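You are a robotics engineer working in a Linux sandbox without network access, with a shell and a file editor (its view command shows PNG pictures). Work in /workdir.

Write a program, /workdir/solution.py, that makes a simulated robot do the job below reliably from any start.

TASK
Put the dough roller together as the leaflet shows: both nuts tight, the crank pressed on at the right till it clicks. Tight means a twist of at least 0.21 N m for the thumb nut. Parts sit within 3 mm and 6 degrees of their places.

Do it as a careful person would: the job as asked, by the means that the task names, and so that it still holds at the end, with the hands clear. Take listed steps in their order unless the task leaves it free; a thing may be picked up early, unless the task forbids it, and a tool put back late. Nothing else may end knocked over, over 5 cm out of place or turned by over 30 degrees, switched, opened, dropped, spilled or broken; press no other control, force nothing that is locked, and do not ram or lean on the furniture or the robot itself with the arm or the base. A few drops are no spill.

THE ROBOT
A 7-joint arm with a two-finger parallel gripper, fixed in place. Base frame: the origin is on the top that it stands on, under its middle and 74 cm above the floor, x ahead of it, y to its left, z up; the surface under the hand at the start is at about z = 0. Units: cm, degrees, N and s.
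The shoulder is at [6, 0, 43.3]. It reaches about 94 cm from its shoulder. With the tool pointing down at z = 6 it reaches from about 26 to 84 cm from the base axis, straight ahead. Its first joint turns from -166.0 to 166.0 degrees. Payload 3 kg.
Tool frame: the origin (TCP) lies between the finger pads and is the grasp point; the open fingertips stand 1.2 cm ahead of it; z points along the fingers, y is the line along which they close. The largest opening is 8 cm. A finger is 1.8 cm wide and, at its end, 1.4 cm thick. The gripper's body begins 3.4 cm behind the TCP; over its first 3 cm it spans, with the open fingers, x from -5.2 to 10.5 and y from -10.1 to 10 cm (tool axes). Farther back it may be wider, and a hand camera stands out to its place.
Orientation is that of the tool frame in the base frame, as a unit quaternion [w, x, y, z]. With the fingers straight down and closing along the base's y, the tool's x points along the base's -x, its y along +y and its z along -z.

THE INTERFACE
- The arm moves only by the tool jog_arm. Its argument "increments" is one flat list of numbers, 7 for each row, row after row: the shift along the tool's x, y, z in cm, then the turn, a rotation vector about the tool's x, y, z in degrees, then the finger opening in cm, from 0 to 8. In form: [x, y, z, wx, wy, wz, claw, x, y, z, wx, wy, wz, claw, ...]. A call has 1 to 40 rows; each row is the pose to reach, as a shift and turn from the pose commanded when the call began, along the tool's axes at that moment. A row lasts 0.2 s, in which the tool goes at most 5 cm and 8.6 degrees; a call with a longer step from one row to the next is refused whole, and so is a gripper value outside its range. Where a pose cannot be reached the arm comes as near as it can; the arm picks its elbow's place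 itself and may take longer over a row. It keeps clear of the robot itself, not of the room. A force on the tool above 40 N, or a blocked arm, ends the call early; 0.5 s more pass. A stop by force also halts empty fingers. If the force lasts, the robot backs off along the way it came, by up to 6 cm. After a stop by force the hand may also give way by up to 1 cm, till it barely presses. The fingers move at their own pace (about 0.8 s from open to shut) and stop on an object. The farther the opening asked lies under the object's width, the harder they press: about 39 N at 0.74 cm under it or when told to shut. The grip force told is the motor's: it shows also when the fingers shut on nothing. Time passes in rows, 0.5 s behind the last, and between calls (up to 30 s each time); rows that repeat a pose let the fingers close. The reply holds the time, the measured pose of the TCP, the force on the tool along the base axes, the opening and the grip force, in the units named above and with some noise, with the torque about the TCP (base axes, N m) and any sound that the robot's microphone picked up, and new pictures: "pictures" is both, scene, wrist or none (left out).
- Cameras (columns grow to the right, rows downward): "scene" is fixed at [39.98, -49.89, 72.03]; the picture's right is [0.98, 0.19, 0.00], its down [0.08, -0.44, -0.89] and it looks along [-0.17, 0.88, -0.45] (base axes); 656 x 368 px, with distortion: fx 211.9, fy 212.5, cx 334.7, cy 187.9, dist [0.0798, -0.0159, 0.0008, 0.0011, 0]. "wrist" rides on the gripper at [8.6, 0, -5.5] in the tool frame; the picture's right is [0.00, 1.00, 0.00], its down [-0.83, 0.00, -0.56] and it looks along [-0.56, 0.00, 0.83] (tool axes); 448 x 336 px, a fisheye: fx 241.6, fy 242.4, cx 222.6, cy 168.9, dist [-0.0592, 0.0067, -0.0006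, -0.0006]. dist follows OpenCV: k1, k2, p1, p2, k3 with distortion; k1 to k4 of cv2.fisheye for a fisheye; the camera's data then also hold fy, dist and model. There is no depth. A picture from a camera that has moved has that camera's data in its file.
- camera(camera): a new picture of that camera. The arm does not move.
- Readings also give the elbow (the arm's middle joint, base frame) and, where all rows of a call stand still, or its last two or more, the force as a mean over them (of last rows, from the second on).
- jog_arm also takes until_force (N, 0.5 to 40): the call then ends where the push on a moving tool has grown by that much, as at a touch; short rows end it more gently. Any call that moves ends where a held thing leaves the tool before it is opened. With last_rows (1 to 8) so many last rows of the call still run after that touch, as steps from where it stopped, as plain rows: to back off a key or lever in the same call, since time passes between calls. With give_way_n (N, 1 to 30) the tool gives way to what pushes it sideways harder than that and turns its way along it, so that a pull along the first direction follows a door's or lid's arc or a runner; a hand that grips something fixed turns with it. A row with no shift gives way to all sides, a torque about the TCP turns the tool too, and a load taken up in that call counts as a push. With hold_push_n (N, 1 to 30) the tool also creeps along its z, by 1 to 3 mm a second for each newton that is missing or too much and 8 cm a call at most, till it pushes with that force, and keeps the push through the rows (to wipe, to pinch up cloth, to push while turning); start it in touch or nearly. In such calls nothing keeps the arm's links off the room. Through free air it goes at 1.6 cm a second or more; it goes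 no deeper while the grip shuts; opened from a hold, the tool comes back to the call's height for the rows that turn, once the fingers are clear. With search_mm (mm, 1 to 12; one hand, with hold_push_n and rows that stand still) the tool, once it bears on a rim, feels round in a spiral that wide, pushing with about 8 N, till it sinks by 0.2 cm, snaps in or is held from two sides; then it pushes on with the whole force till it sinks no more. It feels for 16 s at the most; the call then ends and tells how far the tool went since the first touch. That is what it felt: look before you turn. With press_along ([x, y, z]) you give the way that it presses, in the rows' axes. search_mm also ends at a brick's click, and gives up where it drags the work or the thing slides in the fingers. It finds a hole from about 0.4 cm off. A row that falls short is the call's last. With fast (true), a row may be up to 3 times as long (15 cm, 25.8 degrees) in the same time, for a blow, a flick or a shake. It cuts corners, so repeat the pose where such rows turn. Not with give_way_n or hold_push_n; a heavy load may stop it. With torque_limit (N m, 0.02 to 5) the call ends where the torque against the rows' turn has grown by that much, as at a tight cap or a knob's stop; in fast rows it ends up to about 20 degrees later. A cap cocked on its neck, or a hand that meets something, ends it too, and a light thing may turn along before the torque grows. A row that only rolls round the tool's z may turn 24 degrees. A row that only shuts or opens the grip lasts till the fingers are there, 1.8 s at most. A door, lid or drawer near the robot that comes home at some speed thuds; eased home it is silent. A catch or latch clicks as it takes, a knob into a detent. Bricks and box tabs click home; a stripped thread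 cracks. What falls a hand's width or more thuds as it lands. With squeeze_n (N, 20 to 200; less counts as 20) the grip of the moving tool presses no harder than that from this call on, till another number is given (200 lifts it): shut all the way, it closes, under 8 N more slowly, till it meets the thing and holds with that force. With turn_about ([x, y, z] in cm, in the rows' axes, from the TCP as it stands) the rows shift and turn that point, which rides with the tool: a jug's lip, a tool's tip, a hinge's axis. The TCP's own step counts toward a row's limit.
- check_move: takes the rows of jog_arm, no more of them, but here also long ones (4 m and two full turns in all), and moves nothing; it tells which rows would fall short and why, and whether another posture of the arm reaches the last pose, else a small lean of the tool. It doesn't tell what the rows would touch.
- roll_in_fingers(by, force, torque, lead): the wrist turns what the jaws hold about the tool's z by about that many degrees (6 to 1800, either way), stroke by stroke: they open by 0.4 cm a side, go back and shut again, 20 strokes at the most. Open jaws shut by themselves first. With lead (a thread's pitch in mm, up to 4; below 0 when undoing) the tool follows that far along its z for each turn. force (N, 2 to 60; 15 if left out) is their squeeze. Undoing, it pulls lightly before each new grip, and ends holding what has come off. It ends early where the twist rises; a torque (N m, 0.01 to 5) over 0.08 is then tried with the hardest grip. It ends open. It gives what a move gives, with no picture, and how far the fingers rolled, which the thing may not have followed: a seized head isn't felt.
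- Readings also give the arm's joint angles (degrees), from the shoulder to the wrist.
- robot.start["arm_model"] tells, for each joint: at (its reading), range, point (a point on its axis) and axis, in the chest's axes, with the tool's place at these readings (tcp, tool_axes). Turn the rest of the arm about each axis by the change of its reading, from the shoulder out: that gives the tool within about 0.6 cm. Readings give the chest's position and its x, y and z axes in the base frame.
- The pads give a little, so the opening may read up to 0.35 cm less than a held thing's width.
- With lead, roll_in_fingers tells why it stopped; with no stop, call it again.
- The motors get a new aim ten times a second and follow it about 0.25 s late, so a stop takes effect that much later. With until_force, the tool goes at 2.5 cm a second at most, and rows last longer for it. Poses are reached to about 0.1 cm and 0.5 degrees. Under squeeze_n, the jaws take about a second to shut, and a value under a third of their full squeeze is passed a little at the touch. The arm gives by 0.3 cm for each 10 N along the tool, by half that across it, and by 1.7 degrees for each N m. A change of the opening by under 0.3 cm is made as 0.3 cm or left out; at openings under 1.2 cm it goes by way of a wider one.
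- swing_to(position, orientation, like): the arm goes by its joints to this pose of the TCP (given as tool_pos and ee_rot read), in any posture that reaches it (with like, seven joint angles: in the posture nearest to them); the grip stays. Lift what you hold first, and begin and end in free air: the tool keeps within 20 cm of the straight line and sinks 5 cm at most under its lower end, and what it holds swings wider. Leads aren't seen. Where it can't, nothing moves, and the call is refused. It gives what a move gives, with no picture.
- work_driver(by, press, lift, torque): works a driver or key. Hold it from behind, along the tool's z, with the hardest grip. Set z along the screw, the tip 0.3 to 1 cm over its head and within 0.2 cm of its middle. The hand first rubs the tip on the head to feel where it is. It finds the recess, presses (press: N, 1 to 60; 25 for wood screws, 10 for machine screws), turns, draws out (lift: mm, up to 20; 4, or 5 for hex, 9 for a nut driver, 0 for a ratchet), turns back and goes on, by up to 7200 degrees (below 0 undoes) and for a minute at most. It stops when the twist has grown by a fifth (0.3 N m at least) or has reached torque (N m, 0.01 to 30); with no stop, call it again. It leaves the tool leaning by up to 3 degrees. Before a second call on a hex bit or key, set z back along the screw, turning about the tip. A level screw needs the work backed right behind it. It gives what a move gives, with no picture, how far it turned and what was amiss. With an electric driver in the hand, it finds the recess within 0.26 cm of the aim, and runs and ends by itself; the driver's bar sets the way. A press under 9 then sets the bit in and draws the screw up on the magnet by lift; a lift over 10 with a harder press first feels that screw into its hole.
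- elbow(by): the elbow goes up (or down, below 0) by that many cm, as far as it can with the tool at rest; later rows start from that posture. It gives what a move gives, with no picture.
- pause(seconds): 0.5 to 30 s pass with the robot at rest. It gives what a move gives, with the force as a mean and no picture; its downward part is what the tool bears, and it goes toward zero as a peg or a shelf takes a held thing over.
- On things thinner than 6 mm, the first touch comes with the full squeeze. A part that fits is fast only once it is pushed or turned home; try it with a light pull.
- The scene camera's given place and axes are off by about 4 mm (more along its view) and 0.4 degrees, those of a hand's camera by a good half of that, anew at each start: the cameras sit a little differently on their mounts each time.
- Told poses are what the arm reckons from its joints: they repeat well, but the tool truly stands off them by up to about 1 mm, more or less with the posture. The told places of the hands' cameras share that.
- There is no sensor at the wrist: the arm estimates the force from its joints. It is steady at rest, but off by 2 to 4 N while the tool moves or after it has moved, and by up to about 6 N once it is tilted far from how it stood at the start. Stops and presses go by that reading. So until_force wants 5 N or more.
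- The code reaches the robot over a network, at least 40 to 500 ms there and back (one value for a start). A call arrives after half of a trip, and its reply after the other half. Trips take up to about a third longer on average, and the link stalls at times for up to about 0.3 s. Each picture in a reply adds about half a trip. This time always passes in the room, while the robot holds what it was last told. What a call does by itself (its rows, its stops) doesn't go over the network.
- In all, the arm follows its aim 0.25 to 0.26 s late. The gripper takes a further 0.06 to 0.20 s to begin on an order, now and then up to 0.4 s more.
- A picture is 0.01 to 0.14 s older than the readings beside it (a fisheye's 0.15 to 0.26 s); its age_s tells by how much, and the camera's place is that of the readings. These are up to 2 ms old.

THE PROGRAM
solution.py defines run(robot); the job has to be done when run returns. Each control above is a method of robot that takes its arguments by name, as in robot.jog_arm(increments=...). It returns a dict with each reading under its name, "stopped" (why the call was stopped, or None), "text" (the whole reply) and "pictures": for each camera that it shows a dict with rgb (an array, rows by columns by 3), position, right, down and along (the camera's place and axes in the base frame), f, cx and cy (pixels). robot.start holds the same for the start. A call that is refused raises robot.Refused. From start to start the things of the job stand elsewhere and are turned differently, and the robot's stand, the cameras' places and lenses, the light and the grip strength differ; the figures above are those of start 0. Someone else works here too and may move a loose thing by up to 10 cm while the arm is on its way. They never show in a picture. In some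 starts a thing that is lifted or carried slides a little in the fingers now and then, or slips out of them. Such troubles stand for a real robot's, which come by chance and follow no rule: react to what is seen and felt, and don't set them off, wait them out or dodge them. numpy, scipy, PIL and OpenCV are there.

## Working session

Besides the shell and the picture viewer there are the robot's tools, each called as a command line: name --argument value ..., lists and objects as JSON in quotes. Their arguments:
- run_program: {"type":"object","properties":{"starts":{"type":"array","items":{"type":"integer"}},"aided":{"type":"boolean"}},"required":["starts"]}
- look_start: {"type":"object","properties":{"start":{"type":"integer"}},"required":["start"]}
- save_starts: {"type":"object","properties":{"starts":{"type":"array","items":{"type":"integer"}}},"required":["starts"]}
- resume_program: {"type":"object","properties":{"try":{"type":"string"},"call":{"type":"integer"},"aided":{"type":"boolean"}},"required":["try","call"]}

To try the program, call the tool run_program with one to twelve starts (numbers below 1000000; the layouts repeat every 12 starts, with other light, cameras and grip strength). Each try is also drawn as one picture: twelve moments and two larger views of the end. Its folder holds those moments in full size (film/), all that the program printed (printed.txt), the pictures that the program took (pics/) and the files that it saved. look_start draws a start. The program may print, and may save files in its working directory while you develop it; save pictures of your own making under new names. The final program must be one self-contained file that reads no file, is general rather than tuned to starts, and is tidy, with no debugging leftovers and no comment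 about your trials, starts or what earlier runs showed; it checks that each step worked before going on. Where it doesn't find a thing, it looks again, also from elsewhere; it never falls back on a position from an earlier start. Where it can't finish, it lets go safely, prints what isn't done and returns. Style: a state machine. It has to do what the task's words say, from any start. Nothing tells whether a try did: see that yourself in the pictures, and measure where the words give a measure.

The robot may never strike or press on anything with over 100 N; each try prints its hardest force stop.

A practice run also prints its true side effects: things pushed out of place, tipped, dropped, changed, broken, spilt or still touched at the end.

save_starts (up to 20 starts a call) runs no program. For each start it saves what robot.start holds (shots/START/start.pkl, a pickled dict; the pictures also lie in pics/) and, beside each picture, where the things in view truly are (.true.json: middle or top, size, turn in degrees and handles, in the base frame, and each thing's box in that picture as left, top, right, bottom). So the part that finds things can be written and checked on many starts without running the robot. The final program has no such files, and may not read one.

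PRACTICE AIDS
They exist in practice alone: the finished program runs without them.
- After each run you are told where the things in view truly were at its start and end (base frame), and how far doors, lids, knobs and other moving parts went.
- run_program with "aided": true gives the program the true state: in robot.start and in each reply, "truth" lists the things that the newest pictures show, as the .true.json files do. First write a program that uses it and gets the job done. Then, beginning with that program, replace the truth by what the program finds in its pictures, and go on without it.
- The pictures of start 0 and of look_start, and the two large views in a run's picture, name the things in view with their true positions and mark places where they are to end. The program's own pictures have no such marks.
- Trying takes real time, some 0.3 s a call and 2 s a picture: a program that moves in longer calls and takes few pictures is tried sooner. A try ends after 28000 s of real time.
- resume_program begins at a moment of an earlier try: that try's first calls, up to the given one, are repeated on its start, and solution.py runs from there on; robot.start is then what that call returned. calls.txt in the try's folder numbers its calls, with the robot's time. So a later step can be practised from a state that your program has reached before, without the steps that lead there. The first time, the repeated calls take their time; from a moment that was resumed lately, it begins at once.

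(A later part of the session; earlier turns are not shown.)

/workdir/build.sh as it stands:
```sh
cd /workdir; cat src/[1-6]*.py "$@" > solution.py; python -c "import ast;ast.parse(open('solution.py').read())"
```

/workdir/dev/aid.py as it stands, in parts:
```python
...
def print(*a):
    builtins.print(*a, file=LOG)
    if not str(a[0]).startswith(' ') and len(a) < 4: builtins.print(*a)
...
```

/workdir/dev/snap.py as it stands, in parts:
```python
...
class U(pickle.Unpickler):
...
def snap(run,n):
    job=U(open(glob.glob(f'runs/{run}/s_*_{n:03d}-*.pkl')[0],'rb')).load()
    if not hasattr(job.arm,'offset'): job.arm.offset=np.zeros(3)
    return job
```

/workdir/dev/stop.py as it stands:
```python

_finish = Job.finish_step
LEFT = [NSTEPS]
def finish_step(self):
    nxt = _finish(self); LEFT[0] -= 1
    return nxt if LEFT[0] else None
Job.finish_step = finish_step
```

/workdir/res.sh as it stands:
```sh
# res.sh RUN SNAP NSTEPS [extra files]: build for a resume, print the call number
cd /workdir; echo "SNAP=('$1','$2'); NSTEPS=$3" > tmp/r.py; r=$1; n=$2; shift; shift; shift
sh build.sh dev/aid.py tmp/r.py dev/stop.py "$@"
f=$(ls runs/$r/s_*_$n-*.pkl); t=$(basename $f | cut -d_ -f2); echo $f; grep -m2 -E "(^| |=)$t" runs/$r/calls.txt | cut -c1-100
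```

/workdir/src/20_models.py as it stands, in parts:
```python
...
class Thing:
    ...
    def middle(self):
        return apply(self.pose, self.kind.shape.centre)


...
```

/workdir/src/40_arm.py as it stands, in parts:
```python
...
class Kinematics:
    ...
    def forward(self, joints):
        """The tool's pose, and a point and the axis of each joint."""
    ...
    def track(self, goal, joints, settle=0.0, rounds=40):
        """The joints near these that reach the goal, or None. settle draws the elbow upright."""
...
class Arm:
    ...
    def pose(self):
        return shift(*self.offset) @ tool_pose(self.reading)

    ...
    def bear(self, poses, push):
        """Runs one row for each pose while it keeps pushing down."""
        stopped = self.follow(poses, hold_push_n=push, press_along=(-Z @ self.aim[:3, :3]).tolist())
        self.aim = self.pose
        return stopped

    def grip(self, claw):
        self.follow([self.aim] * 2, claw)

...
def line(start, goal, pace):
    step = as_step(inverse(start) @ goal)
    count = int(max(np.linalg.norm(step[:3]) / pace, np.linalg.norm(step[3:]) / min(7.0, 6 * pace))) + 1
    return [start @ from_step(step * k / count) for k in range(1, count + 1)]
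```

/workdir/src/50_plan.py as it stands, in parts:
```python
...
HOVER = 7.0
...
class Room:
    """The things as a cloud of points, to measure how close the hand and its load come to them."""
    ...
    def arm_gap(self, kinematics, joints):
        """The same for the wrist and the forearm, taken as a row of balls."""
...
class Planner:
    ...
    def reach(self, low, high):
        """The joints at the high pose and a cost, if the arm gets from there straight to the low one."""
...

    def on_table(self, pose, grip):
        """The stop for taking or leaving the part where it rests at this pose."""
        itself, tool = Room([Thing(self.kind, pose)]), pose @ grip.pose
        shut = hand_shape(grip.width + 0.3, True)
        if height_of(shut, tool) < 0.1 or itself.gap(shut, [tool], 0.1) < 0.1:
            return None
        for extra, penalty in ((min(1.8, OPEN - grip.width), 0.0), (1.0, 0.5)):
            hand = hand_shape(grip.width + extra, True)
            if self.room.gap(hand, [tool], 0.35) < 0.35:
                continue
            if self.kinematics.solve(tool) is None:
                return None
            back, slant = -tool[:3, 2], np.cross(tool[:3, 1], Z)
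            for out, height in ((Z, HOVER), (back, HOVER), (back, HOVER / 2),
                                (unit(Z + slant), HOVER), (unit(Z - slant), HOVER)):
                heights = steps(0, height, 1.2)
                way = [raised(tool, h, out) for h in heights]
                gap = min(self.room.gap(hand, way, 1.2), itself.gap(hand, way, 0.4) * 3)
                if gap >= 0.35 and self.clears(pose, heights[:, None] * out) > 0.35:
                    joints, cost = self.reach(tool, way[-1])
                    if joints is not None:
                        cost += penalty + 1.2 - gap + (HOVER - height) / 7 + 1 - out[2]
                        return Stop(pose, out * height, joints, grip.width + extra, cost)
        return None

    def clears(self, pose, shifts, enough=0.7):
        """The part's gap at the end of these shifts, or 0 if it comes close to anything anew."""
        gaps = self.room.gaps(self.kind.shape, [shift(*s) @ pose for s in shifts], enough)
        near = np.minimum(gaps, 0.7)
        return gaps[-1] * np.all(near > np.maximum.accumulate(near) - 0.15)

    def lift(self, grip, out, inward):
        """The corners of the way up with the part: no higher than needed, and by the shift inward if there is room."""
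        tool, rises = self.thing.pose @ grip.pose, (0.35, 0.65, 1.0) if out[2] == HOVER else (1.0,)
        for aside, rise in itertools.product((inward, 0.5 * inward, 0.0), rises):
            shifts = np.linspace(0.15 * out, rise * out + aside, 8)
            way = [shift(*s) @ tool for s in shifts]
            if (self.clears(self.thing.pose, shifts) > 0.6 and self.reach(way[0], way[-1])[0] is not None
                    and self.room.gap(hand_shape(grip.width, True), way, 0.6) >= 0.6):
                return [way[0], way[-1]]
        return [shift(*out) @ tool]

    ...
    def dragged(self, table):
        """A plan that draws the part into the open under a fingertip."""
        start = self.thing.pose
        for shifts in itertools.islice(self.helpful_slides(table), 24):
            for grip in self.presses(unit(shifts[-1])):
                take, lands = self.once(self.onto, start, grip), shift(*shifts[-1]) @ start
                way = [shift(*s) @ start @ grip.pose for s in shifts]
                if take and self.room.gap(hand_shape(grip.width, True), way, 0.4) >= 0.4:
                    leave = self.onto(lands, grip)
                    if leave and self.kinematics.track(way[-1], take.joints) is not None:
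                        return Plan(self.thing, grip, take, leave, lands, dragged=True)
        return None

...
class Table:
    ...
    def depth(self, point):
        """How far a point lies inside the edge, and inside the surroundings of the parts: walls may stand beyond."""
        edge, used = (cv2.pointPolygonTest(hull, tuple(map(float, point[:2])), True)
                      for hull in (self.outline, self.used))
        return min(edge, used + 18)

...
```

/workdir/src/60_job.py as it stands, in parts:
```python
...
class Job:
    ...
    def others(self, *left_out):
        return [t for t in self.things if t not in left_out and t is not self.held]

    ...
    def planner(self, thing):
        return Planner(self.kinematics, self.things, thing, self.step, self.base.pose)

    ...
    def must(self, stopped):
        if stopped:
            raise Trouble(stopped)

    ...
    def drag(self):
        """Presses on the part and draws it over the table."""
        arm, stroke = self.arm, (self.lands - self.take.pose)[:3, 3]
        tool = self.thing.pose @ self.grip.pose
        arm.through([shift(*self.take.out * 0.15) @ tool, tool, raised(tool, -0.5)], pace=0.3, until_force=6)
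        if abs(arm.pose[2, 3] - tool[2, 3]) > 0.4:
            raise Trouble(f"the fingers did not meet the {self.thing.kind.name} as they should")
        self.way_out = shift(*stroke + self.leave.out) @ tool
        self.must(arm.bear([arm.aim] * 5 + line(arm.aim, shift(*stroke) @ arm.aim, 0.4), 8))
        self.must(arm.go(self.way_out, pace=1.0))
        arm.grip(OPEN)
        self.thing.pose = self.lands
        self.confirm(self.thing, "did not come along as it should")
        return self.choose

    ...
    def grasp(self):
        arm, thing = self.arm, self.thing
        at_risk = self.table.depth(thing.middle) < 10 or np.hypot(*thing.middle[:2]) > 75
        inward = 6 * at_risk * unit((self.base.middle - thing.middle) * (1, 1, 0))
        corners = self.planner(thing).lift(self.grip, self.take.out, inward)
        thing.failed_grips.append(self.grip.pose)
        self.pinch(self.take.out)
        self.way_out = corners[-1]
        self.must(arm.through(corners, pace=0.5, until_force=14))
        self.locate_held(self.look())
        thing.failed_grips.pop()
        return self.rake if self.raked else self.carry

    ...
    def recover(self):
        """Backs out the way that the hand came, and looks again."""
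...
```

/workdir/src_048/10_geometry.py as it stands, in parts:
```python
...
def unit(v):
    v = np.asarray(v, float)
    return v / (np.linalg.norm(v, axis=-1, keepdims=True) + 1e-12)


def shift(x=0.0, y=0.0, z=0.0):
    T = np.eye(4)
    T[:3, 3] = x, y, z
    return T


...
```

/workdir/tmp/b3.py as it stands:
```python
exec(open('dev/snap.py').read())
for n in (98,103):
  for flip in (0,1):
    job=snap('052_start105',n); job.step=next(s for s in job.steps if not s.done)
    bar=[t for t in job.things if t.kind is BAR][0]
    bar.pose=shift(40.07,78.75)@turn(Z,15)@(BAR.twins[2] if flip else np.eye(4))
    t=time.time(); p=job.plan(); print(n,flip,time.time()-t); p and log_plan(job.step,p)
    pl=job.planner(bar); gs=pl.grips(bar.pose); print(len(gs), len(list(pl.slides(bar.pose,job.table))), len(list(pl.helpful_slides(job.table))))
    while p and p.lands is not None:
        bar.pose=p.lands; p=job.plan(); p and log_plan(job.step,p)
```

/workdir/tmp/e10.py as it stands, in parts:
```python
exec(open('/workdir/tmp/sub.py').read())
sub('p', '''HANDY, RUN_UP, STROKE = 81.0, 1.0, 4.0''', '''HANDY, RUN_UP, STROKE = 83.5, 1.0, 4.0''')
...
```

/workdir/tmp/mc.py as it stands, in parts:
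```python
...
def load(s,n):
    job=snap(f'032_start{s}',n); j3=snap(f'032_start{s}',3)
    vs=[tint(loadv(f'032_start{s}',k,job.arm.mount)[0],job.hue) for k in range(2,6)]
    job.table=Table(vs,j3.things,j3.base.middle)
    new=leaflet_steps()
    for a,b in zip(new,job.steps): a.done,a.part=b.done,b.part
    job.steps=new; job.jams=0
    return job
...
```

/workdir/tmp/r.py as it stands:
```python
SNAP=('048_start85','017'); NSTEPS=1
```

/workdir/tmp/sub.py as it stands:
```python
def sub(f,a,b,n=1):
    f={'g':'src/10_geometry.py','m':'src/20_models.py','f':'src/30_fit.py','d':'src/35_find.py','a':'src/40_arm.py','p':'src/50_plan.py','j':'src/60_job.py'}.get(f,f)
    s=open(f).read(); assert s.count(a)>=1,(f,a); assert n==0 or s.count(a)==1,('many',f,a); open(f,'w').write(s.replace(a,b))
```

```bash
cd /workdir && for s in 96 97 100; do echo == $s; grep -B7 -A3 "^Trouble" runs/052_start$s/log.txt | cut -c1-200; done; grep -h -B3 -A1 "stopped in row 1[89]" runs/052_start9[67]/moves.txt | grep -B3 -A1 "'until_force': 14" | cut -c1-200; grep -h "felt" runs/052_*/log.txt | cut -c1-150; grep -h twists runs/052_*/log.txt | cut -c1-150; sh res.sh 052_start105 097 9
```

```text
== 96
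    base  sup 0.74 seen 146 [-0.   -0.01  0.02  0.01  0.    0.02] 
    insert True [-0.    0.03  0.07] [-1.1 -0.2  2.2]
    look 57 t=517
    verify top block sup 0.85 seen 85 [-0.02  0.01  0.03  0.12 -0.07  0.06] match 0.70
tie bar fin r77 w 2.2 [0.   0.   1.45] lean 0 cam+0 short 0.0 cost 0.5 0.0 0.1
    look 58 t=529
    locate tie bar sup 0.91 seen 187 [-0.12  0.02  0.    0.   -0.   -0.08] match 0.75
Trouble in 'grasp': stopped in row 19: the force on the tool changed by as much as was asked; the commanded pose now lies on the row's line, as far along as the tool got
    look 59 t=544
    look 60 t=547
    look 61 t=551
== 97
    insert True [-0.04  0.17  0.01] [-1.2  2.4  0.9]
    look 47 t=509
    verify top block sup 0.79 seen 94 [-0.12  0.11 -0.05  0.02 -0.08  0.15] match 0.70
left top block fin r72 w 5.8 [ 0.   -0.    1.45] lean 0 cam+0 short 0.0 cost 0.3 0.0 0.4
    look 48 t=519
    locate top block sup 0.85 seen 84 [-0.1   0.08  0.    0.    0.    0.19] match 0.76
    flips top block [29.83 21.76]
Trouble in 'grasp': stopped in row 18: the force on the tool changed by as much as was asked; the commanded pose now lies on the row's line, as far along as the tool got
    look 49 t=536
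    look 50 t=540
    look 51 t=544
== 100
    look 55 t=599
    verify tie bar sup 0.63 seen 106 [-0.01  0.01 -0.02  0.    0.49  0.03] match 0.66
right thumb nut fin r82 w 2.92 [-0.    0.    1.45] lean 0 cam+0 short 0.0 cost 0.2 0.0 0.0
    look 56 t=609
    locate thumb nut sup 0.85 seen 56 [ 0.09 -0.07  0.    0.   -0.   -0.  ] match 0.80
    flips thumb nut [22.85  4.52]
    width 0.0 2.92 27.9
Trouble in 'grasp': the fingers did not shut on the thumb nut as they should
    look 57 t=628
    look 58 t=632
    look 59 t=636
    felt [ 0.04 -0.03  1.89] [ 2.1  2.1 -1.1] None
    felt [-0.09 -0.15  0.08] [ 1.6 -0.6 -1.8] stopped in row 10: the force on the tool changed by as much as was asked; the commanded pose now lies on
    felt [-0.17  0.03 -0.13] [-2.7  0.1  2.4] stopped in row 10: it sank and bears again, or is held from two sides; the commanded pose is now the mea
    felt [-0.11  0.    0.03] [-0.7  1.6  0.9] stopped in row 10: the force on the tool changed by as much as was asked; the commanded pose now lies on
    felt [ 0.03 -0.02  2.64] [0.4 0.9 2. ] stopped in row 10: the force on the tool changed by as much as was asked; the commanded pose now lies on th
    felt [-0.12 -0.06  3.85] [2.  4.8 0.7] None
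    felt [-0.06  0.13  0.06] [ 0.5 -0.3 -2.2] stopped in row 10: it sank and bears again, or is held from two sides; the commanded pose is now the mea
    felt [-0.08 -0.02  2.77] [-2.4  2.2  9.7] None
    felt [-0.04  0.08  1.7 ] [-1.   0.6  1.4] stopped in row 10: it sank and bears again, or is held from two sides; the commanded pose is now the mea
    felt [0.   0.04 0.02] [ 0.2 -0.3  0.8] stopped in row 7: the force on the tool changed by as much as was asked; the commanded pose now lies on the
    felt [0.04 0.1  0.02] [-0.3  1.   3. ] stopped in row 10: it sank and bears again, or is held from two sides; the commanded pose is now the measur
    felt [ 0.1   0.08 -0.  ] [2.6 0.3 0.6] stopped in row 10: the force on the tool changed by as much as was asked; the commanded pose now lies on th
    felt [ 0.03 -0.02 -0.04] [-0.6  1.4  0.2] stopped in row 10: it sank and bears again, or is held from two sides; the commanded pose is now the mea
    felt [0.06 0.03 1.88] [-1.1 -0.8  0.4] None
    felt [ 0.06 -0.08  0.02] [0.5 0.  1. ] stopped in row 10: it sank and bears again, or is held from two sides; the commanded pose is now the measur
    felt [-0.08  0.03 -0.03] [-0.3 -0.6  2.5] stopped in row 10: it sank and bears again, or is held from two sides; the commanded pose is now the mea
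    felt [-0.03  0.19  0.01] [-0.4  2.1  1.5] stopped in row 10: it sank and bears again, or is held from two sides; the commanded pose is now the mea
    felt [-0.11  0.14  0.11] [-1.9 -0.1  0.8] stopped in row 10: it sank and bears again, or is held from two sides; the commanded pose is now the mea
    felt [0.02 0.03 1.8 ] [-1.3 -0.2  0.4] stopped in row 10: it sank and bears again, or is held from two sides; the commanded pose is now the measur
    felt [-0.01 -0.1   2.66] [ 0.1 -0.2 -0.5] stopped in row 10: it sank and bears again, or is held from two sides; the commanded pose is now the mea
    felt [-0.16  0.14  0.11] [-0.5 -0.5 -0.3] stopped in row 10: it sank and bears again, or is held from two sides; the commanded pose is now the mea
    twists 0.02 [ 0.32  0.24  0.33  0.37  0.44  0.39  0.41  0.36  0.16  0.16  0.08 -0.14  0.04  0.26  0.37  0.36  0.19  0.21  0.11  0.14]
    twists -0.04 [0.51 0.49 0.52]
    twists -0.09 [0.51 0.56 0.44]
    twists -0.1 [0.28 0.42 0.46 0.48]
    twists -0.14 [0.48 0.26 0.36 0.45 0.71]
    twists 0.02 [0.27 0.13 0.28 0.43 0.5  0.49]
    twists 0.03 [0.47 0.49 0.39]
    twists 0.12 [0.47 0.55 0.59]
    twists -0.08 [0.46 0.44 0.42]
    twists -0.04 [0.42 0.37 0.38 0.48 0.68]
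    twists 0.05 [0.37 0.37 0.45 0.4  0.53]
    twists 0.01 [0.47 0.6  0.53]
    twists -0.03 [0.28 0.41 0.33 0.48 0.56]
    twists -0.05 [0.08 0.25 0.27 0.39 0.47 0.51]
    twists 0.18 [0.36 0.18 0.49 0.46 0.45]
    twists 0.2 [0.39 0.4  0.41 0.49]
    twists -0.09 [0.53 0.41 0.55]
    twists -0.04 [0.37 0.42 0.38 0.42 0.49]
    twists -0.3 [0.51 0.45 0.63]
    twists -0.26 [0.39 0.28 0.18 0.35 0.39 0.43 0.51]
    twists -0.01 [0.38 0.43 0.31 0.47 0.39 0.62]
    twists 0.05 [0.36 0.36 0.44 0.68]
runs/052_start105/s_514.3_097-search.pkl
233 514.3 s jog_arm
```

```bash
cd /workdir && f=$(grep -l "twists 0.02 \[ 0.32" runs/052_*/log.txt); echo $f; grep -B14 -A6 "twists 0.02 \[ 0.32" $f | cut -c1-170; d=$(dirname $f); grep -h heard $d/log.txt; n=$(grep -n roll_in $d/moves.txt | head -8 | cut -d: -f1 | tr '\n' ' '); echo $n; grep -h "heard" runs/052_*/log.txt | sort | uniq -c; for s in 96 97; do grep -B3 -A1 "'until_force': 14.*stopped" runs/052_start$s/moves.txt | cut -c1-170; done
```

```text
runs/052_start100/log.txt
    look 71 t=801
    base  sup 0.61 seen 480 [ 0.01 -0.07  0.06  0.01  0.02 -0.21] 
    nut  sup 0.87 seen 76 [-0.03  0.04 -0.36 -0.   -0.01 -0.  ] 
    nut height 0.4 None 801.3
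    rolled 1040.0 [ 0.12  0.02 -0.32]
    look 72 t=883
    base  sup 0.54 seen 505 [ 0.02  0.07  0.14  0.03  0.01 -0.11] 
    nut  sup 0.80 seen 83 [-0.01  0.02 -0.39  0.02  0.   -0.  ] 
    nut height 0.01 None 883.0
    rolled 82.0 [-0.06  0.01 -0.09]
    look 73 t=920
    base  sup 0.62 seen 466 [0.   0.05 0.17 0.03 0.02 0.11] 
    nut  sup 0.84 seen 89 [ 0.03 -0.05 -0.06  0.03  0.03  0.  ] 
    nut height -0.04 the twist at the wrist rose to the torque asked for 920.5
    twists 0.02 [ 0.32  0.24  0.33  0.37  0.44  0.39  0.41  0.36  0.16  0.16  0.08 -0.14  0.04  0.26  0.37  0.36  0.19  0.21  0.11  0.14]
left thumb nut fin r86 w 2.92 [-0.   0.   1.7] lean 22 cam-1 short 0.0 cost 0.7 0.4 0.0
    look 74 t=978
    locate thumb nut sup 0.77 seen 60 [ 0.02  0.07 -0.    0.   -0.    0.  ] match 0.70
    flips thumb nut [ 20.67 -18.09]
    width 2.88 2.92 35.7
    look 75 t=989
    heard snap
311 315 319 377 381 385
     11     heard snap
```

resume_program --try "052_start105" --call 233

```text
start 105: the program ran to its end; ended at 1325 s after 251 calls; force stops 0; side effects: none; picture: runs/053_start105/film.png
truly, at the start (base frame, cm): roller base middle [29.1, 40.9, 6.5], turned 72.0 degrees; bearing block middle [21.2, 25.8, 1.9], turned 70.0 degrees; bearing block middle [24.0, 16.4, 1.9], turned 51.0 degrees; bearing block middle [44.6, 49.3, 1.9], turned 44.0 degrees; bearing block middle [49.8, 54.8, 1.9], turned 64.0 degrees; plain roller middle [8.5, 28.0, 2.3], turned 144.0 degrees; drive roller middle [2.4, 33.6, 2.3], turned -36.0 degrees; dough shelf middle [34.4, 20.6, 3.1], turned 48.0 degrees; top block middle [38.8, 58.8, 0.8], turned 67.0 degrees; dough shelf middle [53.0, 40.8, 3.1], turned 61.0 degrees; top block middle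 [45.7, 62.6, 0.8], turned 39.0 degrees; tie bar middle [44.3, 71.9, 0.4], turned 51.0 degrees; thumb nut middle [59.4, 64.2, 0.8], turned 31.0 degrees; thumb nut middle [53.1, 59.3, 0.8], turned 49.0 degrees; roller crank middle [63.4, 50.1, 1.1], turned 113.0 degrees; roller leaflet middle [7.5, 60.8, 13.3], turned 46.0 degrees
truly, at the end (base frame, cm): roller base middle [29.0, 40.3, 6.5], turned 73.0 degrees; bearing block middle [26.6, 32.6, 6.9], turned 73.0 degrees; bearing block middle [31.5, 48.1, 6.9], turned 73.0 degrees; bearing block middle [26.6, 32.6, 3.2], turned -107.0 degrees; bearing block middle [31.4, 48.1, 3.2], turned -107.0 degrees; plain roller middle [29.0, 40.5, 4.4], turned -17.0 degrees; drive roller middle [29.3, 41.3, 8.1], turned -18.0 degrees; dough shelf middle [33.5, 38.8, 4.5], turned -107.0 degrees; top block middle [31.5, 48.1, 9.6], turned -107.0 degrees; dough shelf middle [24.5, 41.6, 4.5], turned 72.0 degrees; top block middle [26.5, 32.7, 9.6], turned 73.0 degrees; tie bar middle [27.1, 40.9, 10.8], turned -107.0 degrees; thumb nut middle [24.7, 33.1, 12.0], turned 81.0 degrees; thumb nut middle [29.6, 48.6, 12.0], turned -118.0 degrees; roller crank middle [32.7, 52.1, 5.3], turned -20.0 degrees; roller leaflet middle [7.5, 60.8, 13.3], turned 46.0 degrees
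resuming /workdir/runs/052_start105/s_514.3_097-search.pkl
Trouble in 'drag': the tie bar did not come along as it should
Trouble in 'drag': stopped in row 8: the arm was blocked; the commanded pose is now the measured one
The dough roller is put together: both nuts are tight and the crank has clicked on.
```

```bash
cd /workdir && grep -v "tumbled\|shelf \|held sup\|    look" runs/053_start105/log.txt | cut -c1-170 | head -48; grep -n -B6 -A2 "blocked" runs/053_start105/moves.txt | cut -c1-210; sed -n 319,348p runs/052_start100/moves.txt | cut -c1-130
```

```text
resuming /workdir/runs/052_start105/s_514.3_097-search.pkl
    base  sup 0.67 seen 941 [-0.08  0.01  0.08  0.01  0.    0.11] 
    locate leaflet sup 0.44 seen 343 [ 0.08  0.    0.   -0.   -0.    0.01] match 0.74
    locate thumb nut sup 0.94 seen 40 [ 0.03  0.03  0.   -0.    0.   -0.  ] match 0.94
    locate thumb nut sup 0.96 seen 26 [ 0.05  0.07  0.   -0.    0.   -0.  ] match 0.92
    locate tie bar sup 0.26 seen 127 [-1.05  1.56 -0.    0.   -0.   -7.61] match -0.08
    locate crank sup 0.62 seen 121 [ 0.    0.02  0.   -0.    0.   -0.17] match 0.57
    locate roller rest sup 0.52 seen 235 [-0.02  0.02  0.   -0.    0.    0.01] match 0.47
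    found tie bar 2.28 [40.16 78.79  0.4 ] yaw 15 [-0. -0.  1.]
    base  sup 0.67 seen 939 [-0.   -0.    0.09  0.01 -0.    0.05] 
    locate leaflet sup 0.40 seen 528 [ 0.27  0.29  0.   -0.   -0.    0.03] match 0.70
    locate thumb nut sup 0.89 seen 108 [ 0.03 -0.02  0.   -0.    0.    0.  ] match 0.93
    locate thumb nut sup 0.83 seen 107 [ 0.04 -0.02  0.    0.    0.    0.  ] match 0.93
    locate crank sup 0.61 seen 156 [ 0.01 -0.03  0.    0.    0.   -0.07] match 0.51
    locate roller rest sup 0.52 seen 235 [-0.    0.    0.   -0.    0.   -0.01] match 0.47
    locate tie bar sup 0.71 seen 750 [-0.1   0.    0.   -0.    0.   -0.22] match 0.79
tie bar DRAG [ 3.  -5.2] r88 w 8.0 [ 2.02 -3.58  2.3 ] lean 34 cam+1 short 0.0 cost 0.0 1.5 0.0
    locate tie bar sup 0.94 seen 206 [-0.01 -0.01  0.    0.    0.    0.02] match 0.92
    locate tie bar sup 0.01 seen 200 [-0.02 -0.02  0.   -0.    0.   -0.13] match 0.00
Trouble in 'drag': the tie bar did not come along as it should
    base  sup 0.66 seen 940 [-0.   -0.02  0.04  0.    0.    0.08] 
    locate leaflet sup 0.47 seen 344 [-0.27 -0.26  0.   -0.   -0.    0.03] match 0.75
    locate thumb nut sup 0.95 seen 40 [-0.04  0.03 -0.   -0.    0.   -0.  ] match 0.94
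    locate thumb nut sup 0.96 seen 26 [-0.01  0.04 -0.   -0.    0.    0.  ] match 0.92
    locate crank sup 0.63 seen 122 [-0.02  0.02 -0.   -0.    0.    0.07] match 0.58
    locate roller rest sup 0.51 seen 236 [-0.   -0.02  0.   -0.    0.   -0.02] match 0.47
    found tie bar 2.31 [40.61 78.4   0.4 ] yaw 15 [-0. -0.  1.]
    base  sup 0.67 seen 940 [-0.   -0.    0.04  0.01  0.    0.03] 
    locate leaflet sup 0.39 seen 542 [ 0.27  0.28  0.   -0.   -0.    0.  ] match 0.69
    locate thumb nut sup 0.91 seen 108 [ 0.03 -0.01  0.    0.    0.    0.  ] match 0.93
    locate thumb nut sup 0.84 seen 110 [ 0.01 -0.02  0.   -0.    0.    0.  ] match 0.93
    locate crank sup 0.63 seen 164 [ 0.01 -0.03  0.    0.    0.   -0.21] match 0.53
    locate roller rest sup 0.51 seen 236 [ 0.   -0.    0.   -0.    0.   -0.01] match 0.47
    locate tie bar sup 0.70 seen 749 [-0.09 -0.02  0.   -0.    0.   -0.33] match 0.79
tie bar DRAG [ 3.  -5.2] r88 w 8.0 [ 2.   -3.59  2.3 ] lean 34 cam+1 short 0.0 cost 0.0 1.1 0.0
    locate tie bar sup 0.94 seen 206 [ 0.   -0.01  0.    0.    0.    0.02] match 0.92
Trouble in 'drag': stopped in row 8: the arm was blocked; the commanded pose is now the measured one
    base  sup 0.68 seen 958 [-0.5  -0.05  0.09  0.01  0.03  0.11] 
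    locate leaflet sup 0.46 seen 342 [-0.25 -0.29  0.   -0.   -0.   -0.12] match 0.75
    locate thumb nut sup 0.94 seen 40 [-0.03  0.02  0.   -0.    0.   -0.  ] match 0.94
    locate thumb nut sup 0.95 seen 26 [-0.01  0.03  0.   -0.    0.   -0.  ] match 0.92
    locate crank sup 0.61 seen 122 [ 0.    0.03  0.   -0.    0.    0.45] match 0.57
    locate roller rest sup 0.52 seen 236 [-0.01  0.01  0.   -0.    0.   -0.02] match 0.47
    locate tie bar sup 0.04 seen 116 [ 0.   -0.03 -0.    0.   -0.    0.33] match -0.00
    found tie bar 2.31 [43.51 73.18  0.4 ] yaw -173 [ 0. -0.  1.]
    base  sup 0.68 seen 995 [-0.02 -0.01  0.1   0.01  0.02  0.07] 
    locate leaflet sup 0.42 seen 534 [ 0.22  0.28  0.   -0.   -0.    0.21] match 0.75
    locate thumb nut sup 0.89 seen 132 [ 0.01 -0.    0.    0.    0.    0.  ] match 0.94
68-301 t=666.7 jog_arm {} [36.36 70.44 16.05] F [-0.8 -0.3 -0.4] T [ 0.13 -0.08  0.01] w 7.98 0.0  
69-302 t=670.8 swing_to {} [43.4  75.48 16.06] F [-0.8  0.  -0.2] T [0.24 0.02 0.14] w 7.98 0.0  
70-303 t=674.2 jog_arm {'until_force': 10} [43.38 75.52  9.43] F [-0.6 -0.7 -0.6] T [ 0.25 -0.07  0.18] w 7.98 0.0  
71-304 t=675.0 jog_arm {'pictures': 'wrist'} [43.37 75.51  9.39] F [-0.7 -0.8 -0.6] T [ 0.26 -0.08  0.19] w 7.98 0.0  
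72-305 t=680.9 jog_arm {'until_force': 6} [43.42 75.57  2.39] F [-1.  -0.8  0.9] T [ 0.2  -0.05 -0.03] w 7.98 0.0  stopped in row 26: the force on the tool changed by as much as was asked; the commanded pose no
73-306 t=685.7 jog_arm {'hold_push_n': 8, 'press_along': [-0.5607157289928658, 0.004917435891280242, 0.8279937741820609]} [46.28 70.63  2.33] F [-1.9  4.   8. ] T [0.39 0.24 0.11] w 8.02 1.2  
74:307 t=688.1 jog_arm {} [43.6  67.68  7.58] F [-0.4 -1.8 -0.8] T [ 0.2  -0.02  0.08] w 7.98 0.1  stopped in row 8: the arm was blocked; the commanded pose is now the measured one
75-308 t=689.1 jog_arm {'until_force': 15} [43.42 67.63  8.11] F [-1.1 -1.2 -1.5] T [ 0.36 -0.2  -0.08] w 7.98 0.0  
76-309 t=691.0 jog_arm {} [43.43 67.61 16.07] F [-0.7 -0.1 -1.8] T [ 0.23 -0.2   0.13] w 7.98 0.0  
319 t=919.6 roll_in_fingers {'by': 580, 'lead': np.float64(1.25), 'torque': 0.3} [ 48.31 -41.96  12.82] F [-0.5  0.6 -0.6] T [-0.2
320 t=920.5 jog_arm {'pictures': 'wrist'} [ 48.31 -41.95  12.82] F [-0.1  0.6 -0.7] T [-0.22  0.08 -0.06] w 4.43 0.1  
321 t=922.4 jog_arm {} [ 48.34 -41.92  12.79] F [ 0.6 -0.2 -0.9] T [-0.07  0.02  0.05] w 4.43 0.0  
322 t=923.3 jog_arm {} [ 48.32 -41.96  12.82] F [ 0.5 -0.3 -0.5] T [-0.04  0.08  0.04] w 4.43 0.2  
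323 t=924.3 jog_arm {} [ 48.33 -41.96  12.82] F [ 0.1 -0.5 -1.4] T [-0.04  0.04  0.04] w 4.43 0.0  
324 t=925.2 jog_arm {} [ 48.33 -41.95  12.82] F [ 0.6 -0.8 -0.8] T [-0.01  0.08  0.04] w 4.43 0.1  
325 t=926.2 jog_arm {} [ 48.31 -41.98  12.82] F [ 0.5 -1.  -0.7] T [ 0.02  0.14 -0.02] w 4.43 0.0  
326 t=927.8 jog_arm {} [ 48.31 -41.96  12.81] F [-0.2  0.6 -0.7] T [-0.29  0.01 -0.08] w 2.83 35.9  
327 t=928.7 jog_arm {} [ 48.31 -41.96  12.81] F [ 1.1 -1.9 -0.6] T [0.12 0.1  0.34] w 2.83 35.1  
328 t=929.7 jog_arm {} [ 48.32 -41.96  12.81] F [-0.1 -0.1 -0.4] T [-0.21 -0.04  0.26] w 2.83 36.1  
329 t=930.6 jog_arm {} [ 48.33 -41.95  12.81] F [0.3 0.7 1.5] T [0.04 0.2  0.36] w 2.83 35.4  
330 t=931.6 jog_arm {} [ 48.33 -41.95  12.81] F [ 0.4 -0.5  0. ] T [-0.26 -0.1   0.39] w 2.86 35.7  
331 t=932.6 jog_arm {} [ 48.33 -41.96  12.81] F [ 0.7 -1.5 -0.2] T [0.09 0.04 0.46] w 2.86 35.4  
332 t=933.5 jog_arm {} [ 48.36 -41.95  12.81] F [-0.2 -0.9 -0.5] T [-0.02  0.04  0.41] w 2.88 35.7  
333 t=934.5 jog_arm {} [ 48.41 -41.95  12.82] F [0.4 0.6 1. ] T [0.06 0.03 0.43] w 2.9 36.5  
334 t=935.5 jog_arm {} [ 48.33 -41.96  12.8 ] F [-0.6 -1.7  0.4] T [ 0.09 -0.08  0.38] w 2.92 35.9  
335 t=936.4 jog_arm {} [ 48.34 -41.96  12.8 ] F [ 0.1 -1.   0.1] T [-0.16 -0.03  0.18] w 2.92 36.0  
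336 t=937.4 jog_arm {} [ 48.34 -41.96  12.79] F [ 0.3 -1.9  1.3] T [0.23 0.08 0.18] w 2.9 36.1  
337 t=938.4 jog_arm {} [ 48.34 -41.96  12.79] F [ 0.3 -1.6  0.1] T [0.   0.04 0.1 ] w 2.9 35.8  
338 t=939.3 jog_arm {} [ 48.34 -41.96  12.79] F [ 0.8 -0.8 -0.4] T [-0.15 -0.04 -0.12] w 2.86 36.2  
339 t=940.3 jog_arm {} [ 48.33 -41.96  12.79] F [ 0.9 -0.9 -0.5] T [0.27 0.05 0.06] w 2.83 36.0  
340 t=941.2 jog_arm {} [ 48.34 -41.96  12.79] F [ 1.4 -1.8 -0.8] T [0.22 0.07 0.28] w 2.83 36.1  
341 t=942.2 jog_arm {} [ 48.34 -41.96  12.79] F [ 1.3 -1.  -1. ] T [ 0.26 -0.02  0.39] w 2.86 36.5  
342 t=943.2 jog_arm {} [ 48.32 -41.96  12.8 ] F [0.8 1.7 0.3] T [-0.25  0.12  0.39] w 2.88 36.2  
343 t=944.1 jog_arm {} [ 48.28 -41.95  12.8 ] F [-0.4 -0.6 -1.2] T [ 0.26 -0.01  0.21] w 2.9 36.3  
344 t=945.1 jog_arm {} [ 48.29 -41.94  12.8 ] F [-1.8  1.3 -0.7] T [0.07 0.1  0.23] w 2.92 36.0  
345 t=946.0 jog_arm {} [ 48.25 -41.94  12.79] F [-3.7  0.4  1.5] T [ 0.23 -0.02  0.13] w 2.92 36.3  
346 t=947.0 jog_arm {} [ 48.26 -41.94  12.79] F [-2.5  1.1 -0.2] T [ 0.41 -0.06  0.16] w 2.92 35.9  
347 t=948.4 jog_arm {} [ 48.38 -41.93  12.8 ] F [ 0.6  0.  -0.5] T [0.08 0.03 0.01] w 4.51 0.1  
348 t=950.1 jog_arm {} [ 48.35 -41.89  16.87] F [ 0.1  0.1 -0.4] T [-0.09  0.   -0.08] w 4.51 0.1  
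```

```bash
cd /workdir && ls runs/053_start105/s_* | sort -t_ -k4 | head -12; cat > tmp/b5.py <<'E'
exec(open('dev/snap.py').read())
fs=sorted(glob.glob('runs/053_start105/s_*recover.pkl')); n=int(os.path.basename(fs[1]).split('_')[2][:3])
job=snap('053_start105',n); k=job.kinematics; q=job.arm.joints
print('real',q,job.arm.reading['elbow'],'take',job.take.joints,'leave',job.leave.joints,job.leave.out)
room=Room(job.others(job.thing))
for name,j in (('real',q),('take',job.take.joints),('leave',job.leave.joints)):
    tool,points,axes=k.forward(j)
    print(name,room.arm_gap(k,j)); print(points[3:],axes[4],axes[5])
    for along in (8,0,-8,-16,-24,-32):
        print(along,[round(float(np.linalg.norm(room.cloud.T-(points[5]+along*axes[4]+a*axes[5]),axis=1).min()),1) for a in (-8,0,8)],points[5]+along*axes[4])
E
python tmp/b5.py; ls runs/053_start105/film runs/053_start105/pics | head -40
```

```text
runs/053_start105/s_514.3_001-search.pkl
runs/053_start105/s_566.2_002-choose.pkl
runs/053_start105/s_566.2_003-approach.pkl
runs/053_start105/s_589.5_004-drag.pkl
runs/053_start105/s_601.2_005-recover.pkl
runs/053_start105/s_602.1_006-search.pkl
runs/053_start105/s_653.0_007-choose.pkl
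runs/053_start105/s_653.0_008-approach.pkl
runs/053_start105/s_675.0_009-drag.pkl
runs/053_start105/s_688.1_010-recover.pkl
runs/053_start105/s_689.1_011-search.pkl
runs/053_start105/s_737.2_012-choose.pkl
real [  69.6   65.7  -13.7   81.3  -31.     3.6 -124.4] [19.0, 29.41, 48.99] take [  69.43   75.98   -9.87   57.61  -19.31   16.93 -135.23] leave [  75.23   65.89  -17.9    84.45   -8.27    0.52 -141.5 ] [-2.91 -2.61  5.8 ]
real -0.11378765
[[19.03 29.39 49.  ]
 [36.73 52.04 22.24]
 [36.73 52.04 22.24]
 [39.43 64.09 15.97]] [ 0.41  0.42 -0.81] [-0.89 -0.04 -0.46]
8 [17.0, 10.3, 5.1] [39.97 55.39 15.74]
0 [18.5, 11.8, 6.1] [36.73 52.04 22.24]
-8 [22.2, 16.2, 12.5] [33.49 48.7  28.75]
-16 [27.2, 22.6, 20.1] [30.25 45.36 35.25]
-24 [33.4, 29.7, 26.7] [27.   42.01 41.76]
-32 [39.8, 35.7, 32.9] [23.76 38.67 48.26]
take 1.8000002
[[18.8  30.04 43.07]
 [35.03 59.61 22.97]
 [35.03 59.61 22.97]
 [39.21 71.67 17.59]] [ 0.39  0.62 -0.68] [-0.91  0.14 -0.39]
8 [20.5, 17.0, 10.9] [38.14 64.61 17.55]
0 [20.2, 15.2, 13.4] [35.03 59.61 22.97]
-8 [21.2, 16.5, 14.7] [31.92 54.62 28.39]
-16 [24.8, 20.9, 19.5] [28.81 49.62 33.81]
-24 [30.1, 26.9, 25.9] [25.69 44.63 39.23]
-32 [35.5, 32.3, 30.8] [22.58 39.64 44.65]
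leave 1.5698152
[[16.64 30.33 49.05]
 [34.24 51.98 21.42]
 [34.24 51.98 21.42]
 [39.29 63.86 16.39]] [ 0.42  0.38 -0.83] [-0.91  0.24 -0.35]
8 [13.3, 8.5, 6.9] [37.58 55.04 14.82]
0 [15.5, 9.9, 7.8] [34.24 51.98 21.42]
-8 [19.7, 15.1, 13.7] [30.9  48.93 28.02]
-16 [25.4, 22.0, 21.0] [27.57 45.88 34.62]
-24 [32.1, 29.4, 28.7] [24.23 42.83 41.22]
-32 [38.0, 35.6, 32.3] [20.9  39.78 47.82]
runs/053_start105/film:
00_0s.png
01_43s.png
02_88s.png
03_136s.png
04_201s.png
05_281s.png
06_353s.png
07_492s.png
08_681s.png
09_897s.png
10_1144s.png
11_1325s.png

runs/053_start105/pics:
279_wrist.json
279_wrist.png
282_wrist.json
282_wrist.png
285_wrist.json
285_wrist.png
288_wrist.json
288_wrist.png
291_wrist.json
291_wrist.png
294_wrist.json
294_wrist.png
298_wrist.json
298_wrist.png
301_wrist.json
301_wrist.png
305_wrist.json
305_wrist.png
310_wrist.json
310_wrist.png
315_wrist.json
315_wrist.png
319_wrist.json
319_wrist.png
322_wrist.json
```

```bash
cd /workdir && cat >> tmp/b5.py <<'E'
print('----')
tool=job.take.pose@job.grip.pose; end=job.lands@job.grip.pose; j=job.take.joints
for T in (tool,end,shift(*job.leave.out*.85)@end,shift(*job.leave.out)@end):
    j=k.track(T,j); print(j,room.arm_gap(k,j))
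print(k.track(shift(*job.leave.out)@end,job.take.joints))
j2=snap('053_start105',9); print(j2.arm.joints)
E
python tmp/b5.py | sed -n '/----/,$p'; sed -n 33,46p runs/053_start105/moves.txt | cut -c1-200
```

```text
----
[  67.6    93.01   -9.29   36.12  -17.51   21.42 -136.61] 1.8000002
[  65.79   80.67  -10.85   60.76  -22.14    8.08 -133.74] -0.2716446
[  70.73   67.18  -14.87   80.52  -24.42    2.21 -129.08] -0.4004016
[  71.59   65.12  -15.52   83.37  -24.65    1.5  -128.56] 0.19718027
[  71.95   65.2   -15.79   83.45  -23.15    1.4  -129.73]
[  67.6   75.9   -7.1   57.   -24.6   17.6 -132.5]
266 t=589.5 jog_arm {'pictures': 'wrist'} [42.92 75.95  9.42] F [-0.9 -1.   0.6] T [ 0.12 -0.09  0.24] w 7.98 0.1  
267 t=595.4 jog_arm {'until_force': 6} [43.03 75.94  2.41] F [ 0.2 -1.1  1.3] T [0.31 0.04 0.08] w 7.98 0.0  stopped in row 26: the force on the tool changed by as much as was asked; the commanded pos
268 t=596.8 jog_arm {'hold_push_n': 8, 'press_along': [-0.5600916215310598, 0.0012803008707046037, 0.8284296809750291]} [42.92 76.01  2.34] F [-0.1 -2.3  6.9] T [0.36 0.24 0.24] w 7.98 0.1  
269 t=599.4 jog_arm {} [45.88 70.7   9.  ] F [-1.4 -0.3 -0.8] T [ 0.15 -0.26  0.07] w 7.98 0.0  
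270 t=600.4 jog_arm {} [45.89 70.69  8.97] F [-1.4 -0.3 -0.6] T [ 0.14 -0.26  0.07] w 7.98 0.1  
271 t=601.2 jog_arm {'pictures': 'wrist'} [45.89 70.69  8.97] F [-1.3 -0.3 -0.6] T [ 0.15 -0.25  0.08] w 7.98 0.1  
272 t=602.1 jog_arm {'until_force': 15} [45.89 70.69  8.97] F [-1.4 -0.3 -0.6] T [ 0.15 -0.27  0.08] w 7.98 0.1  
273 t=603.7 jog_arm {} [45.77 70.82 15.65] F [-0.8 -1.4 -0.7] T [ 0.42 -0.05  0.16] w 7.98 0.1  
274 t=607.7 swing_to {} [34.57 27.23 32.08] F [ 0.2  1.1 -0.5] T [-0.18  0.09  0.01] w 7.98 0.1  
275 t=608.5 jog_arm {'pictures': 'wrist'} [34.59 27.25 32.06] F [ 0.2  1.2 -0.5] T [-0.18  0.09 -0.01] w 7.98 0.1  
276 t=609.3 jog_arm {} [34.64 27.36 32.18] F [ 0.1  0.8 -0.9] T [-0.11  0.1   0.  ] w 7.98 0.0  
277 t=610.9 swing_to {} [47.52 43.03 30.1 ] F [-0.7 -0.2 -0.3] T [ 0.   -0.16  0.14] w 7.98 0.0  
278 t=611.7 jog_arm {'pictures': 'wrist'} [47.49 43.   30.11] F [-0.9 -0.2 -0.4] T [ 0.01 -0.18  0.15] w 7.98 0.1  
279 t=612.6 jog_arm {} [47.52 43.08 30.21] F [-0.7 -0.4 -0.5] T [-0.07 -0.22 -0.08] w 7.98 0.0  
```

```bash
cd /workdir && python - <<'E'
exec(open('tmp/sub.py').read())
sub('p', '''    def on_table(self, pose, grip):
''', '''    def follows(self, joints, tools):
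        """Whether the arm goes on from these joints through these poses and keeps clear of the things."""
        for tool in tools:
            joints = self.kinematics.track(tool, joints)
            if joints is None or self.room.arm_gap(self.kinematics, joints) < 0.5:
                return False
        return True

    def on_table(self, pose, grip):
''')
sub('p', '''                    if leave and self.kinematics.track(way[-1], take.joints) is not None:
''', '''                    if leave and self.follows(take.joints, way[::2] + [way[-1], shift(*leave.out) @ way[-1]]):
''')
sub('p', '''    def lift(self, grip, out, inward):
        """The corners of the way up with the part: no higher than needed, and by the shift inward if there is room."""
        tool, rises = self.thing.pose @ grip.pose, (0.35, 0.65, 1.0) if out[2] == HOVER else (1.0,)
''', '''    def lift(self, grip, take, inward):
        """The corners of the way up with the part: no higher than needed, and by the shift inward if there is room."""
        tool, out = self.thing.pose @ grip.pose, take.out
        rises = (0.35, 0.65, 1.0) if out[2] == HOVER else (1.0,)
''')
sub('p', '''self.clears(self.thing.pose, shifts) > 0.6 and self.reach(way[0], way[-1])[0] is not None
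''', '''self.clears(self.thing.pose, shifts) > 0.6 and self.follows(take.joints, way[::7])
''')
sub('j', '''lift(self.grip, self.take.out, inward)''', '''lift(self.grip, self.take, inward)''')
sub('j', '''        self.must(arm.bear([arm.aim] * 5 + line(arm.aim, shift(*stroke) @ arm.aim, 0.4), 8))
''', '''        self.must(arm.bear([arm.aim] * 5, 8) or arm.bear(line(arm.aim, shift(*stroke) @ arm.aim, 0.4), 8))
''')
E
python tmp/b3.py | head -4
cat > tmp/b6.py <<'E'
exec(open('dev/snap.py').read())
import collections
C=collections.Counter()
for run in ('052_start94','052_start95','052_start97','052_start101','052_start105','052_start96'):
  for f in sorted(glob.glob(f'runs/{run}/s_*grasp.pkl')):
    job=U(open(f,'rb')).load(); th=job.thing
    at_risk = job.table.depth(th.middle) < 10 or np.hypot(*th.middle[:2]) > 75
    inward = 6 * at_risk * unit((job.base.middle - th.middle) * (1, 1, 0))
    pl=job.planner(th); new=pl.lift(job.grip,job.take,inward)[-1][:3,3]
    pl.follows=lambda j,w: pl.reach(w[0],w[-1])[0] is not None
    old=pl.lift(job.grip,job.take,inward)[-1][:3,3]
    C[np.allclose(old,new)]+=1
    if not np.allclose(old,new): print(run,th.kind.name,old,new)
print(C)
E
python tmp/b6.py; sh res.sh 052_start105 097 1
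```

```text
98 0 5.452674150466919
tie bar DRAG [ 1.5 -2.6] r88 w 8.0 [ 2.4  -4.62  2.3 ] lean 34 cam+1 short 0.0 out [0. 0. 7.] cost 0.0 0.6 0.0
234 29 37
tie bar fin r87 w 2.2 [-5.5  0.   1.7] lean 22 cam+1 short 0.0 out [0. 0. 7.] cost 2.1 0.5 0.1
Counter({True: 88})
runs/052_start105/s_514.3_097-search.pkl
233 514.3 s jog_arm
```

resume_program --try "052_start105" --call 233

```text
start 105: the program ran to its end; ended at 768 s after 108 calls; force stops 0; side effects: none; picture: runs/054_start105/film.png
truly, at the start (base frame, cm): roller base middle [29.1, 40.9, 6.5], turned 72.0 degrees; bearing block middle [21.2, 25.8, 1.9], turned 70.0 degrees; bearing block middle [24.0, 16.4, 1.9], turned 51.0 degrees; bearing block middle [44.6, 49.3, 1.9], turned 44.0 degrees; bearing block middle [49.8, 54.8, 1.9], turned 64.0 degrees; plain roller middle [8.5, 28.0, 2.3], turned 144.0 degrees; drive roller middle [2.4, 33.6, 2.3], turned -36.0 degrees; dough shelf middle [34.4, 20.6, 3.1], turned 48.0 degrees; top block middle [38.8, 58.8, 0.8], turned 67.0 degrees; dough shelf middle [53.0, 40.8, 3.1], turned 61.0 degrees; top block middle [45.7, 62.6, 0.8], turned 39.0 degrees; tie bar middle [44.3, 71.9, 0.4], turned 51.0 degrees; thumb nut middle [59.4, 64.2, 0.8], turned 31.0 degrees; thumb nut middle [53.1, 59.3, 0.8], turned 49.0 degrees; roller crank middle [63.4, 50.1, 1.1], turned 113.0 degrees; roller leaflet middle [7.5, 60.8, 13.3], turned 46.0 degrees
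truly, at the end (base frame, cm): roller base middle [29.1, 40.9, 6.5], turned 72.0 degrees; bearing block middle [26.7, 33.2, 6.9], turned 72.0 degrees; bearing block middle [31.7, 48.6, 6.9], turned 72.0 degrees; bearing block middle [31.6, 48.6, 3.2], turned -108.0 degrees; drive roller middle [29.5, 41.9, 8.1], turned -18.0 degrees; dough shelf middle [33.6, 39.5, 4.5], turned -107.0 degrees; top block middle [31.7, 48.6, 9.6], turned -109.0 degrees; dough shelf middle [24.7, 42.3, 4.5], turned 72.0 degrees; top block middle [26.7, 33.2, 9.6], turned 72.0 degrees; tie bar middle [27.4, 41.4, 10.8], turned -108.0 degrees; thumb nut middle [59.4, 64.2, 0.8], turned 31.0 degrees; thumb nut middle [53.1, 59.3, 0.8], turned 49.0 degrees; roller crank middle [63.4, 50.1, 1.1], turned 113.0 degrees; roller leaflet middle [7.5, 60.8, 13.3], turned 46.0 degrees; roller rest middle [5.2, 30.4, 0.8], turned 54.0 degrees
resuming /workdir/runs/052_start105/s_514.3_097-search.pkl
Trouble in 'drag': the tie bar did not come along as it should
```

```bash
cd /workdir && grep  "^tie bar\|^Trouble\|locate tie\|found\|verify" runs/054_start105/log.txt | cut -c1-170; grep -n -B1 -A1 "hold_push_n': 8" runs/054_start105/moves.txt | sed "s/'press_along': [^}]*//" | cut -c1-150
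```

```text
    locate tie bar sup 0.15 seen 127 [-1.02  1.65 -0.    0.   -0.   -7.65] match -0.08
    found tie bar 2.27 [40.11 78.8   0.4 ] yaw -165 [0. 0. 1.]
    locate tie bar sup 0.72 seen 752 [-0.04 -0.01  0.   -0.    0.   -0.3 ] match 0.79
tie bar DRAG [11.26 -6.5 ] r88 w 8.0 [2.82 1.32 2.27] lean 48 cam+1 short 0.0 cost 0.0 0.4 0.3
    locate tie bar sup 0.92 seen 141 [ 0.06 -0.06  0.    0.   -0.    0.04] match 0.90
    locate tie bar sup 0.02 seen 144 [ 0.01 -0.03  0.    0.   -0.    0.3 ] match -0.00
Trouble in 'drag': the tie bar did not come along as it should
    found tie bar 2.26 [41.75 78.29  0.4 ] yaw 14 [-0. -0.  1.]
    locate tie bar sup 0.71 seen 746 [-0.1   0.01  0.   -0.    0.    0.01] match 0.79
tie bar DRAG [ 1.5 -2.6] r89 w 8.0 [ 2.4  -4.61  2.3 ] lean 34 cam+1 short 0.0 cost 0.0 0.9 0.0
    locate tie bar sup 0.93 seen 173 [-0.02  0.02 -0.    0.    0.   -0.08] match 0.92
    locate tie bar sup 0.93 seen 174 [ 0.05  0.06 -0.    0.    0.   -4.4 ] match 0.88
tie bar DRAG [-2.6 -1.5] r87 w 0.0 [0.03 0.04 2.3 ] lean 35 cam+1 short 0.0 cost 0.0 1.1 0.0
    locate tie bar sup 0.85 seen 115 [-0.   -0.13  0.   -0.    0.    0.1 ] match 0.89
    locate tie bar sup 0.86 seen 158 [ 0.13 -0.04 -0.   -0.    0.   -0.11] match 0.89
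tie bar fin r85 w 2.2 [-4.   0.   1.7] lean 22 cam+1 short 0.0 cost 1.8 0.0 0.1
    locate tie bar sup 0.91 seen 188 [-0.    0.06  0.   -0.    0.    0.06] match 0.79
    verify tie bar sup 0.87 seen 124 [-0.01  0.   -0.06  0.01  0.92 -0.29] match 0.85
34-267 t=599.3 jog_arm {'until_force': 6} [37.81 76.87  2.38] F [0.2 0.5 1. ] T [-0.02 -0.01  0.05] w 7.98 0.1  stopped in row 26: the force on the to
35:268 t=600.9 jog_arm {'hold_push_n': 8, } [37.85 76.92  2.34] F [0.3 0.9 7. ] T [ 0.06 -0.03  0.09] w 8.02 0.1  
36:269 t=608.1 jog_arm {'hold_push_n': 8, } [48.8  70.67  1.58] F [-5.5  5.7  7.9] T [ 0.24 -0.12  0.35] w 7.98 0.2  
37-270 t=610.4 jog_arm {} [49.19 70.11  8.91] F [-0.2  0.5  0.1] T [ 0.04 -0.03 -0.06] w 7.98 0.0  
--
73-306 t=689.5 jog_arm {'until_force': 6} [45.13 74.57  2.44] F [-0.4 -1.2  0.1] T [ 0.33 -0.09  0.11] w 7.98 0.2  stopped in row 26: the force on the
74:307 t=691.1 jog_arm {'hold_push_n': 8, } [45.12 74.71  2.35] F [-2.1 -4.1  7.6] T [0.59 0.11 0.28] w 7.94 0.1  
75:308 t=693.3 jog_arm {'hold_push_n': 8, } [46.64 72.08  2.34] F [ 0.2 -0.2  7.2] T [0.36 0.18 0.17] w 7.98 0.1  
76-309 t=695.5 jog_arm {} [46.45 71.8   8.8 ] F [-1.3 -0.3  0.6] T [ 0.07 -0.26  0.04] w 7.98 0.0  
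--
84-317 t=718.8 jog_arm {'until_force': 6} [43.26 75.87  2.42] F [-1.4  0.4  0.4] T [ 0.2  -0.22 -0.1 ] w 0.0 27.7  stopped in row 26: the force on the
85:318 t=720.4 jog_arm {'hold_push_n': 8, } [43.32 75.97  2.41] F [-2.5 -1.5  7.2] T [-0.04 -0.19  0.02] w 0.0 27.4  
86:319 t=722.6 jog_arm {'hold_push_n': 8, } [40.88 74.47  2.41] F [1.9 1.8 7.8] T [ 0.26 -0.07 -0.05] w 0.0 28.0  
87-320 t=724.6 jog_arm {} [40.41 74.1   8.74] F [-0.7  0.  -0.8] T [ 0.18 -0.03  0.02] w 0.0 28.4  
```

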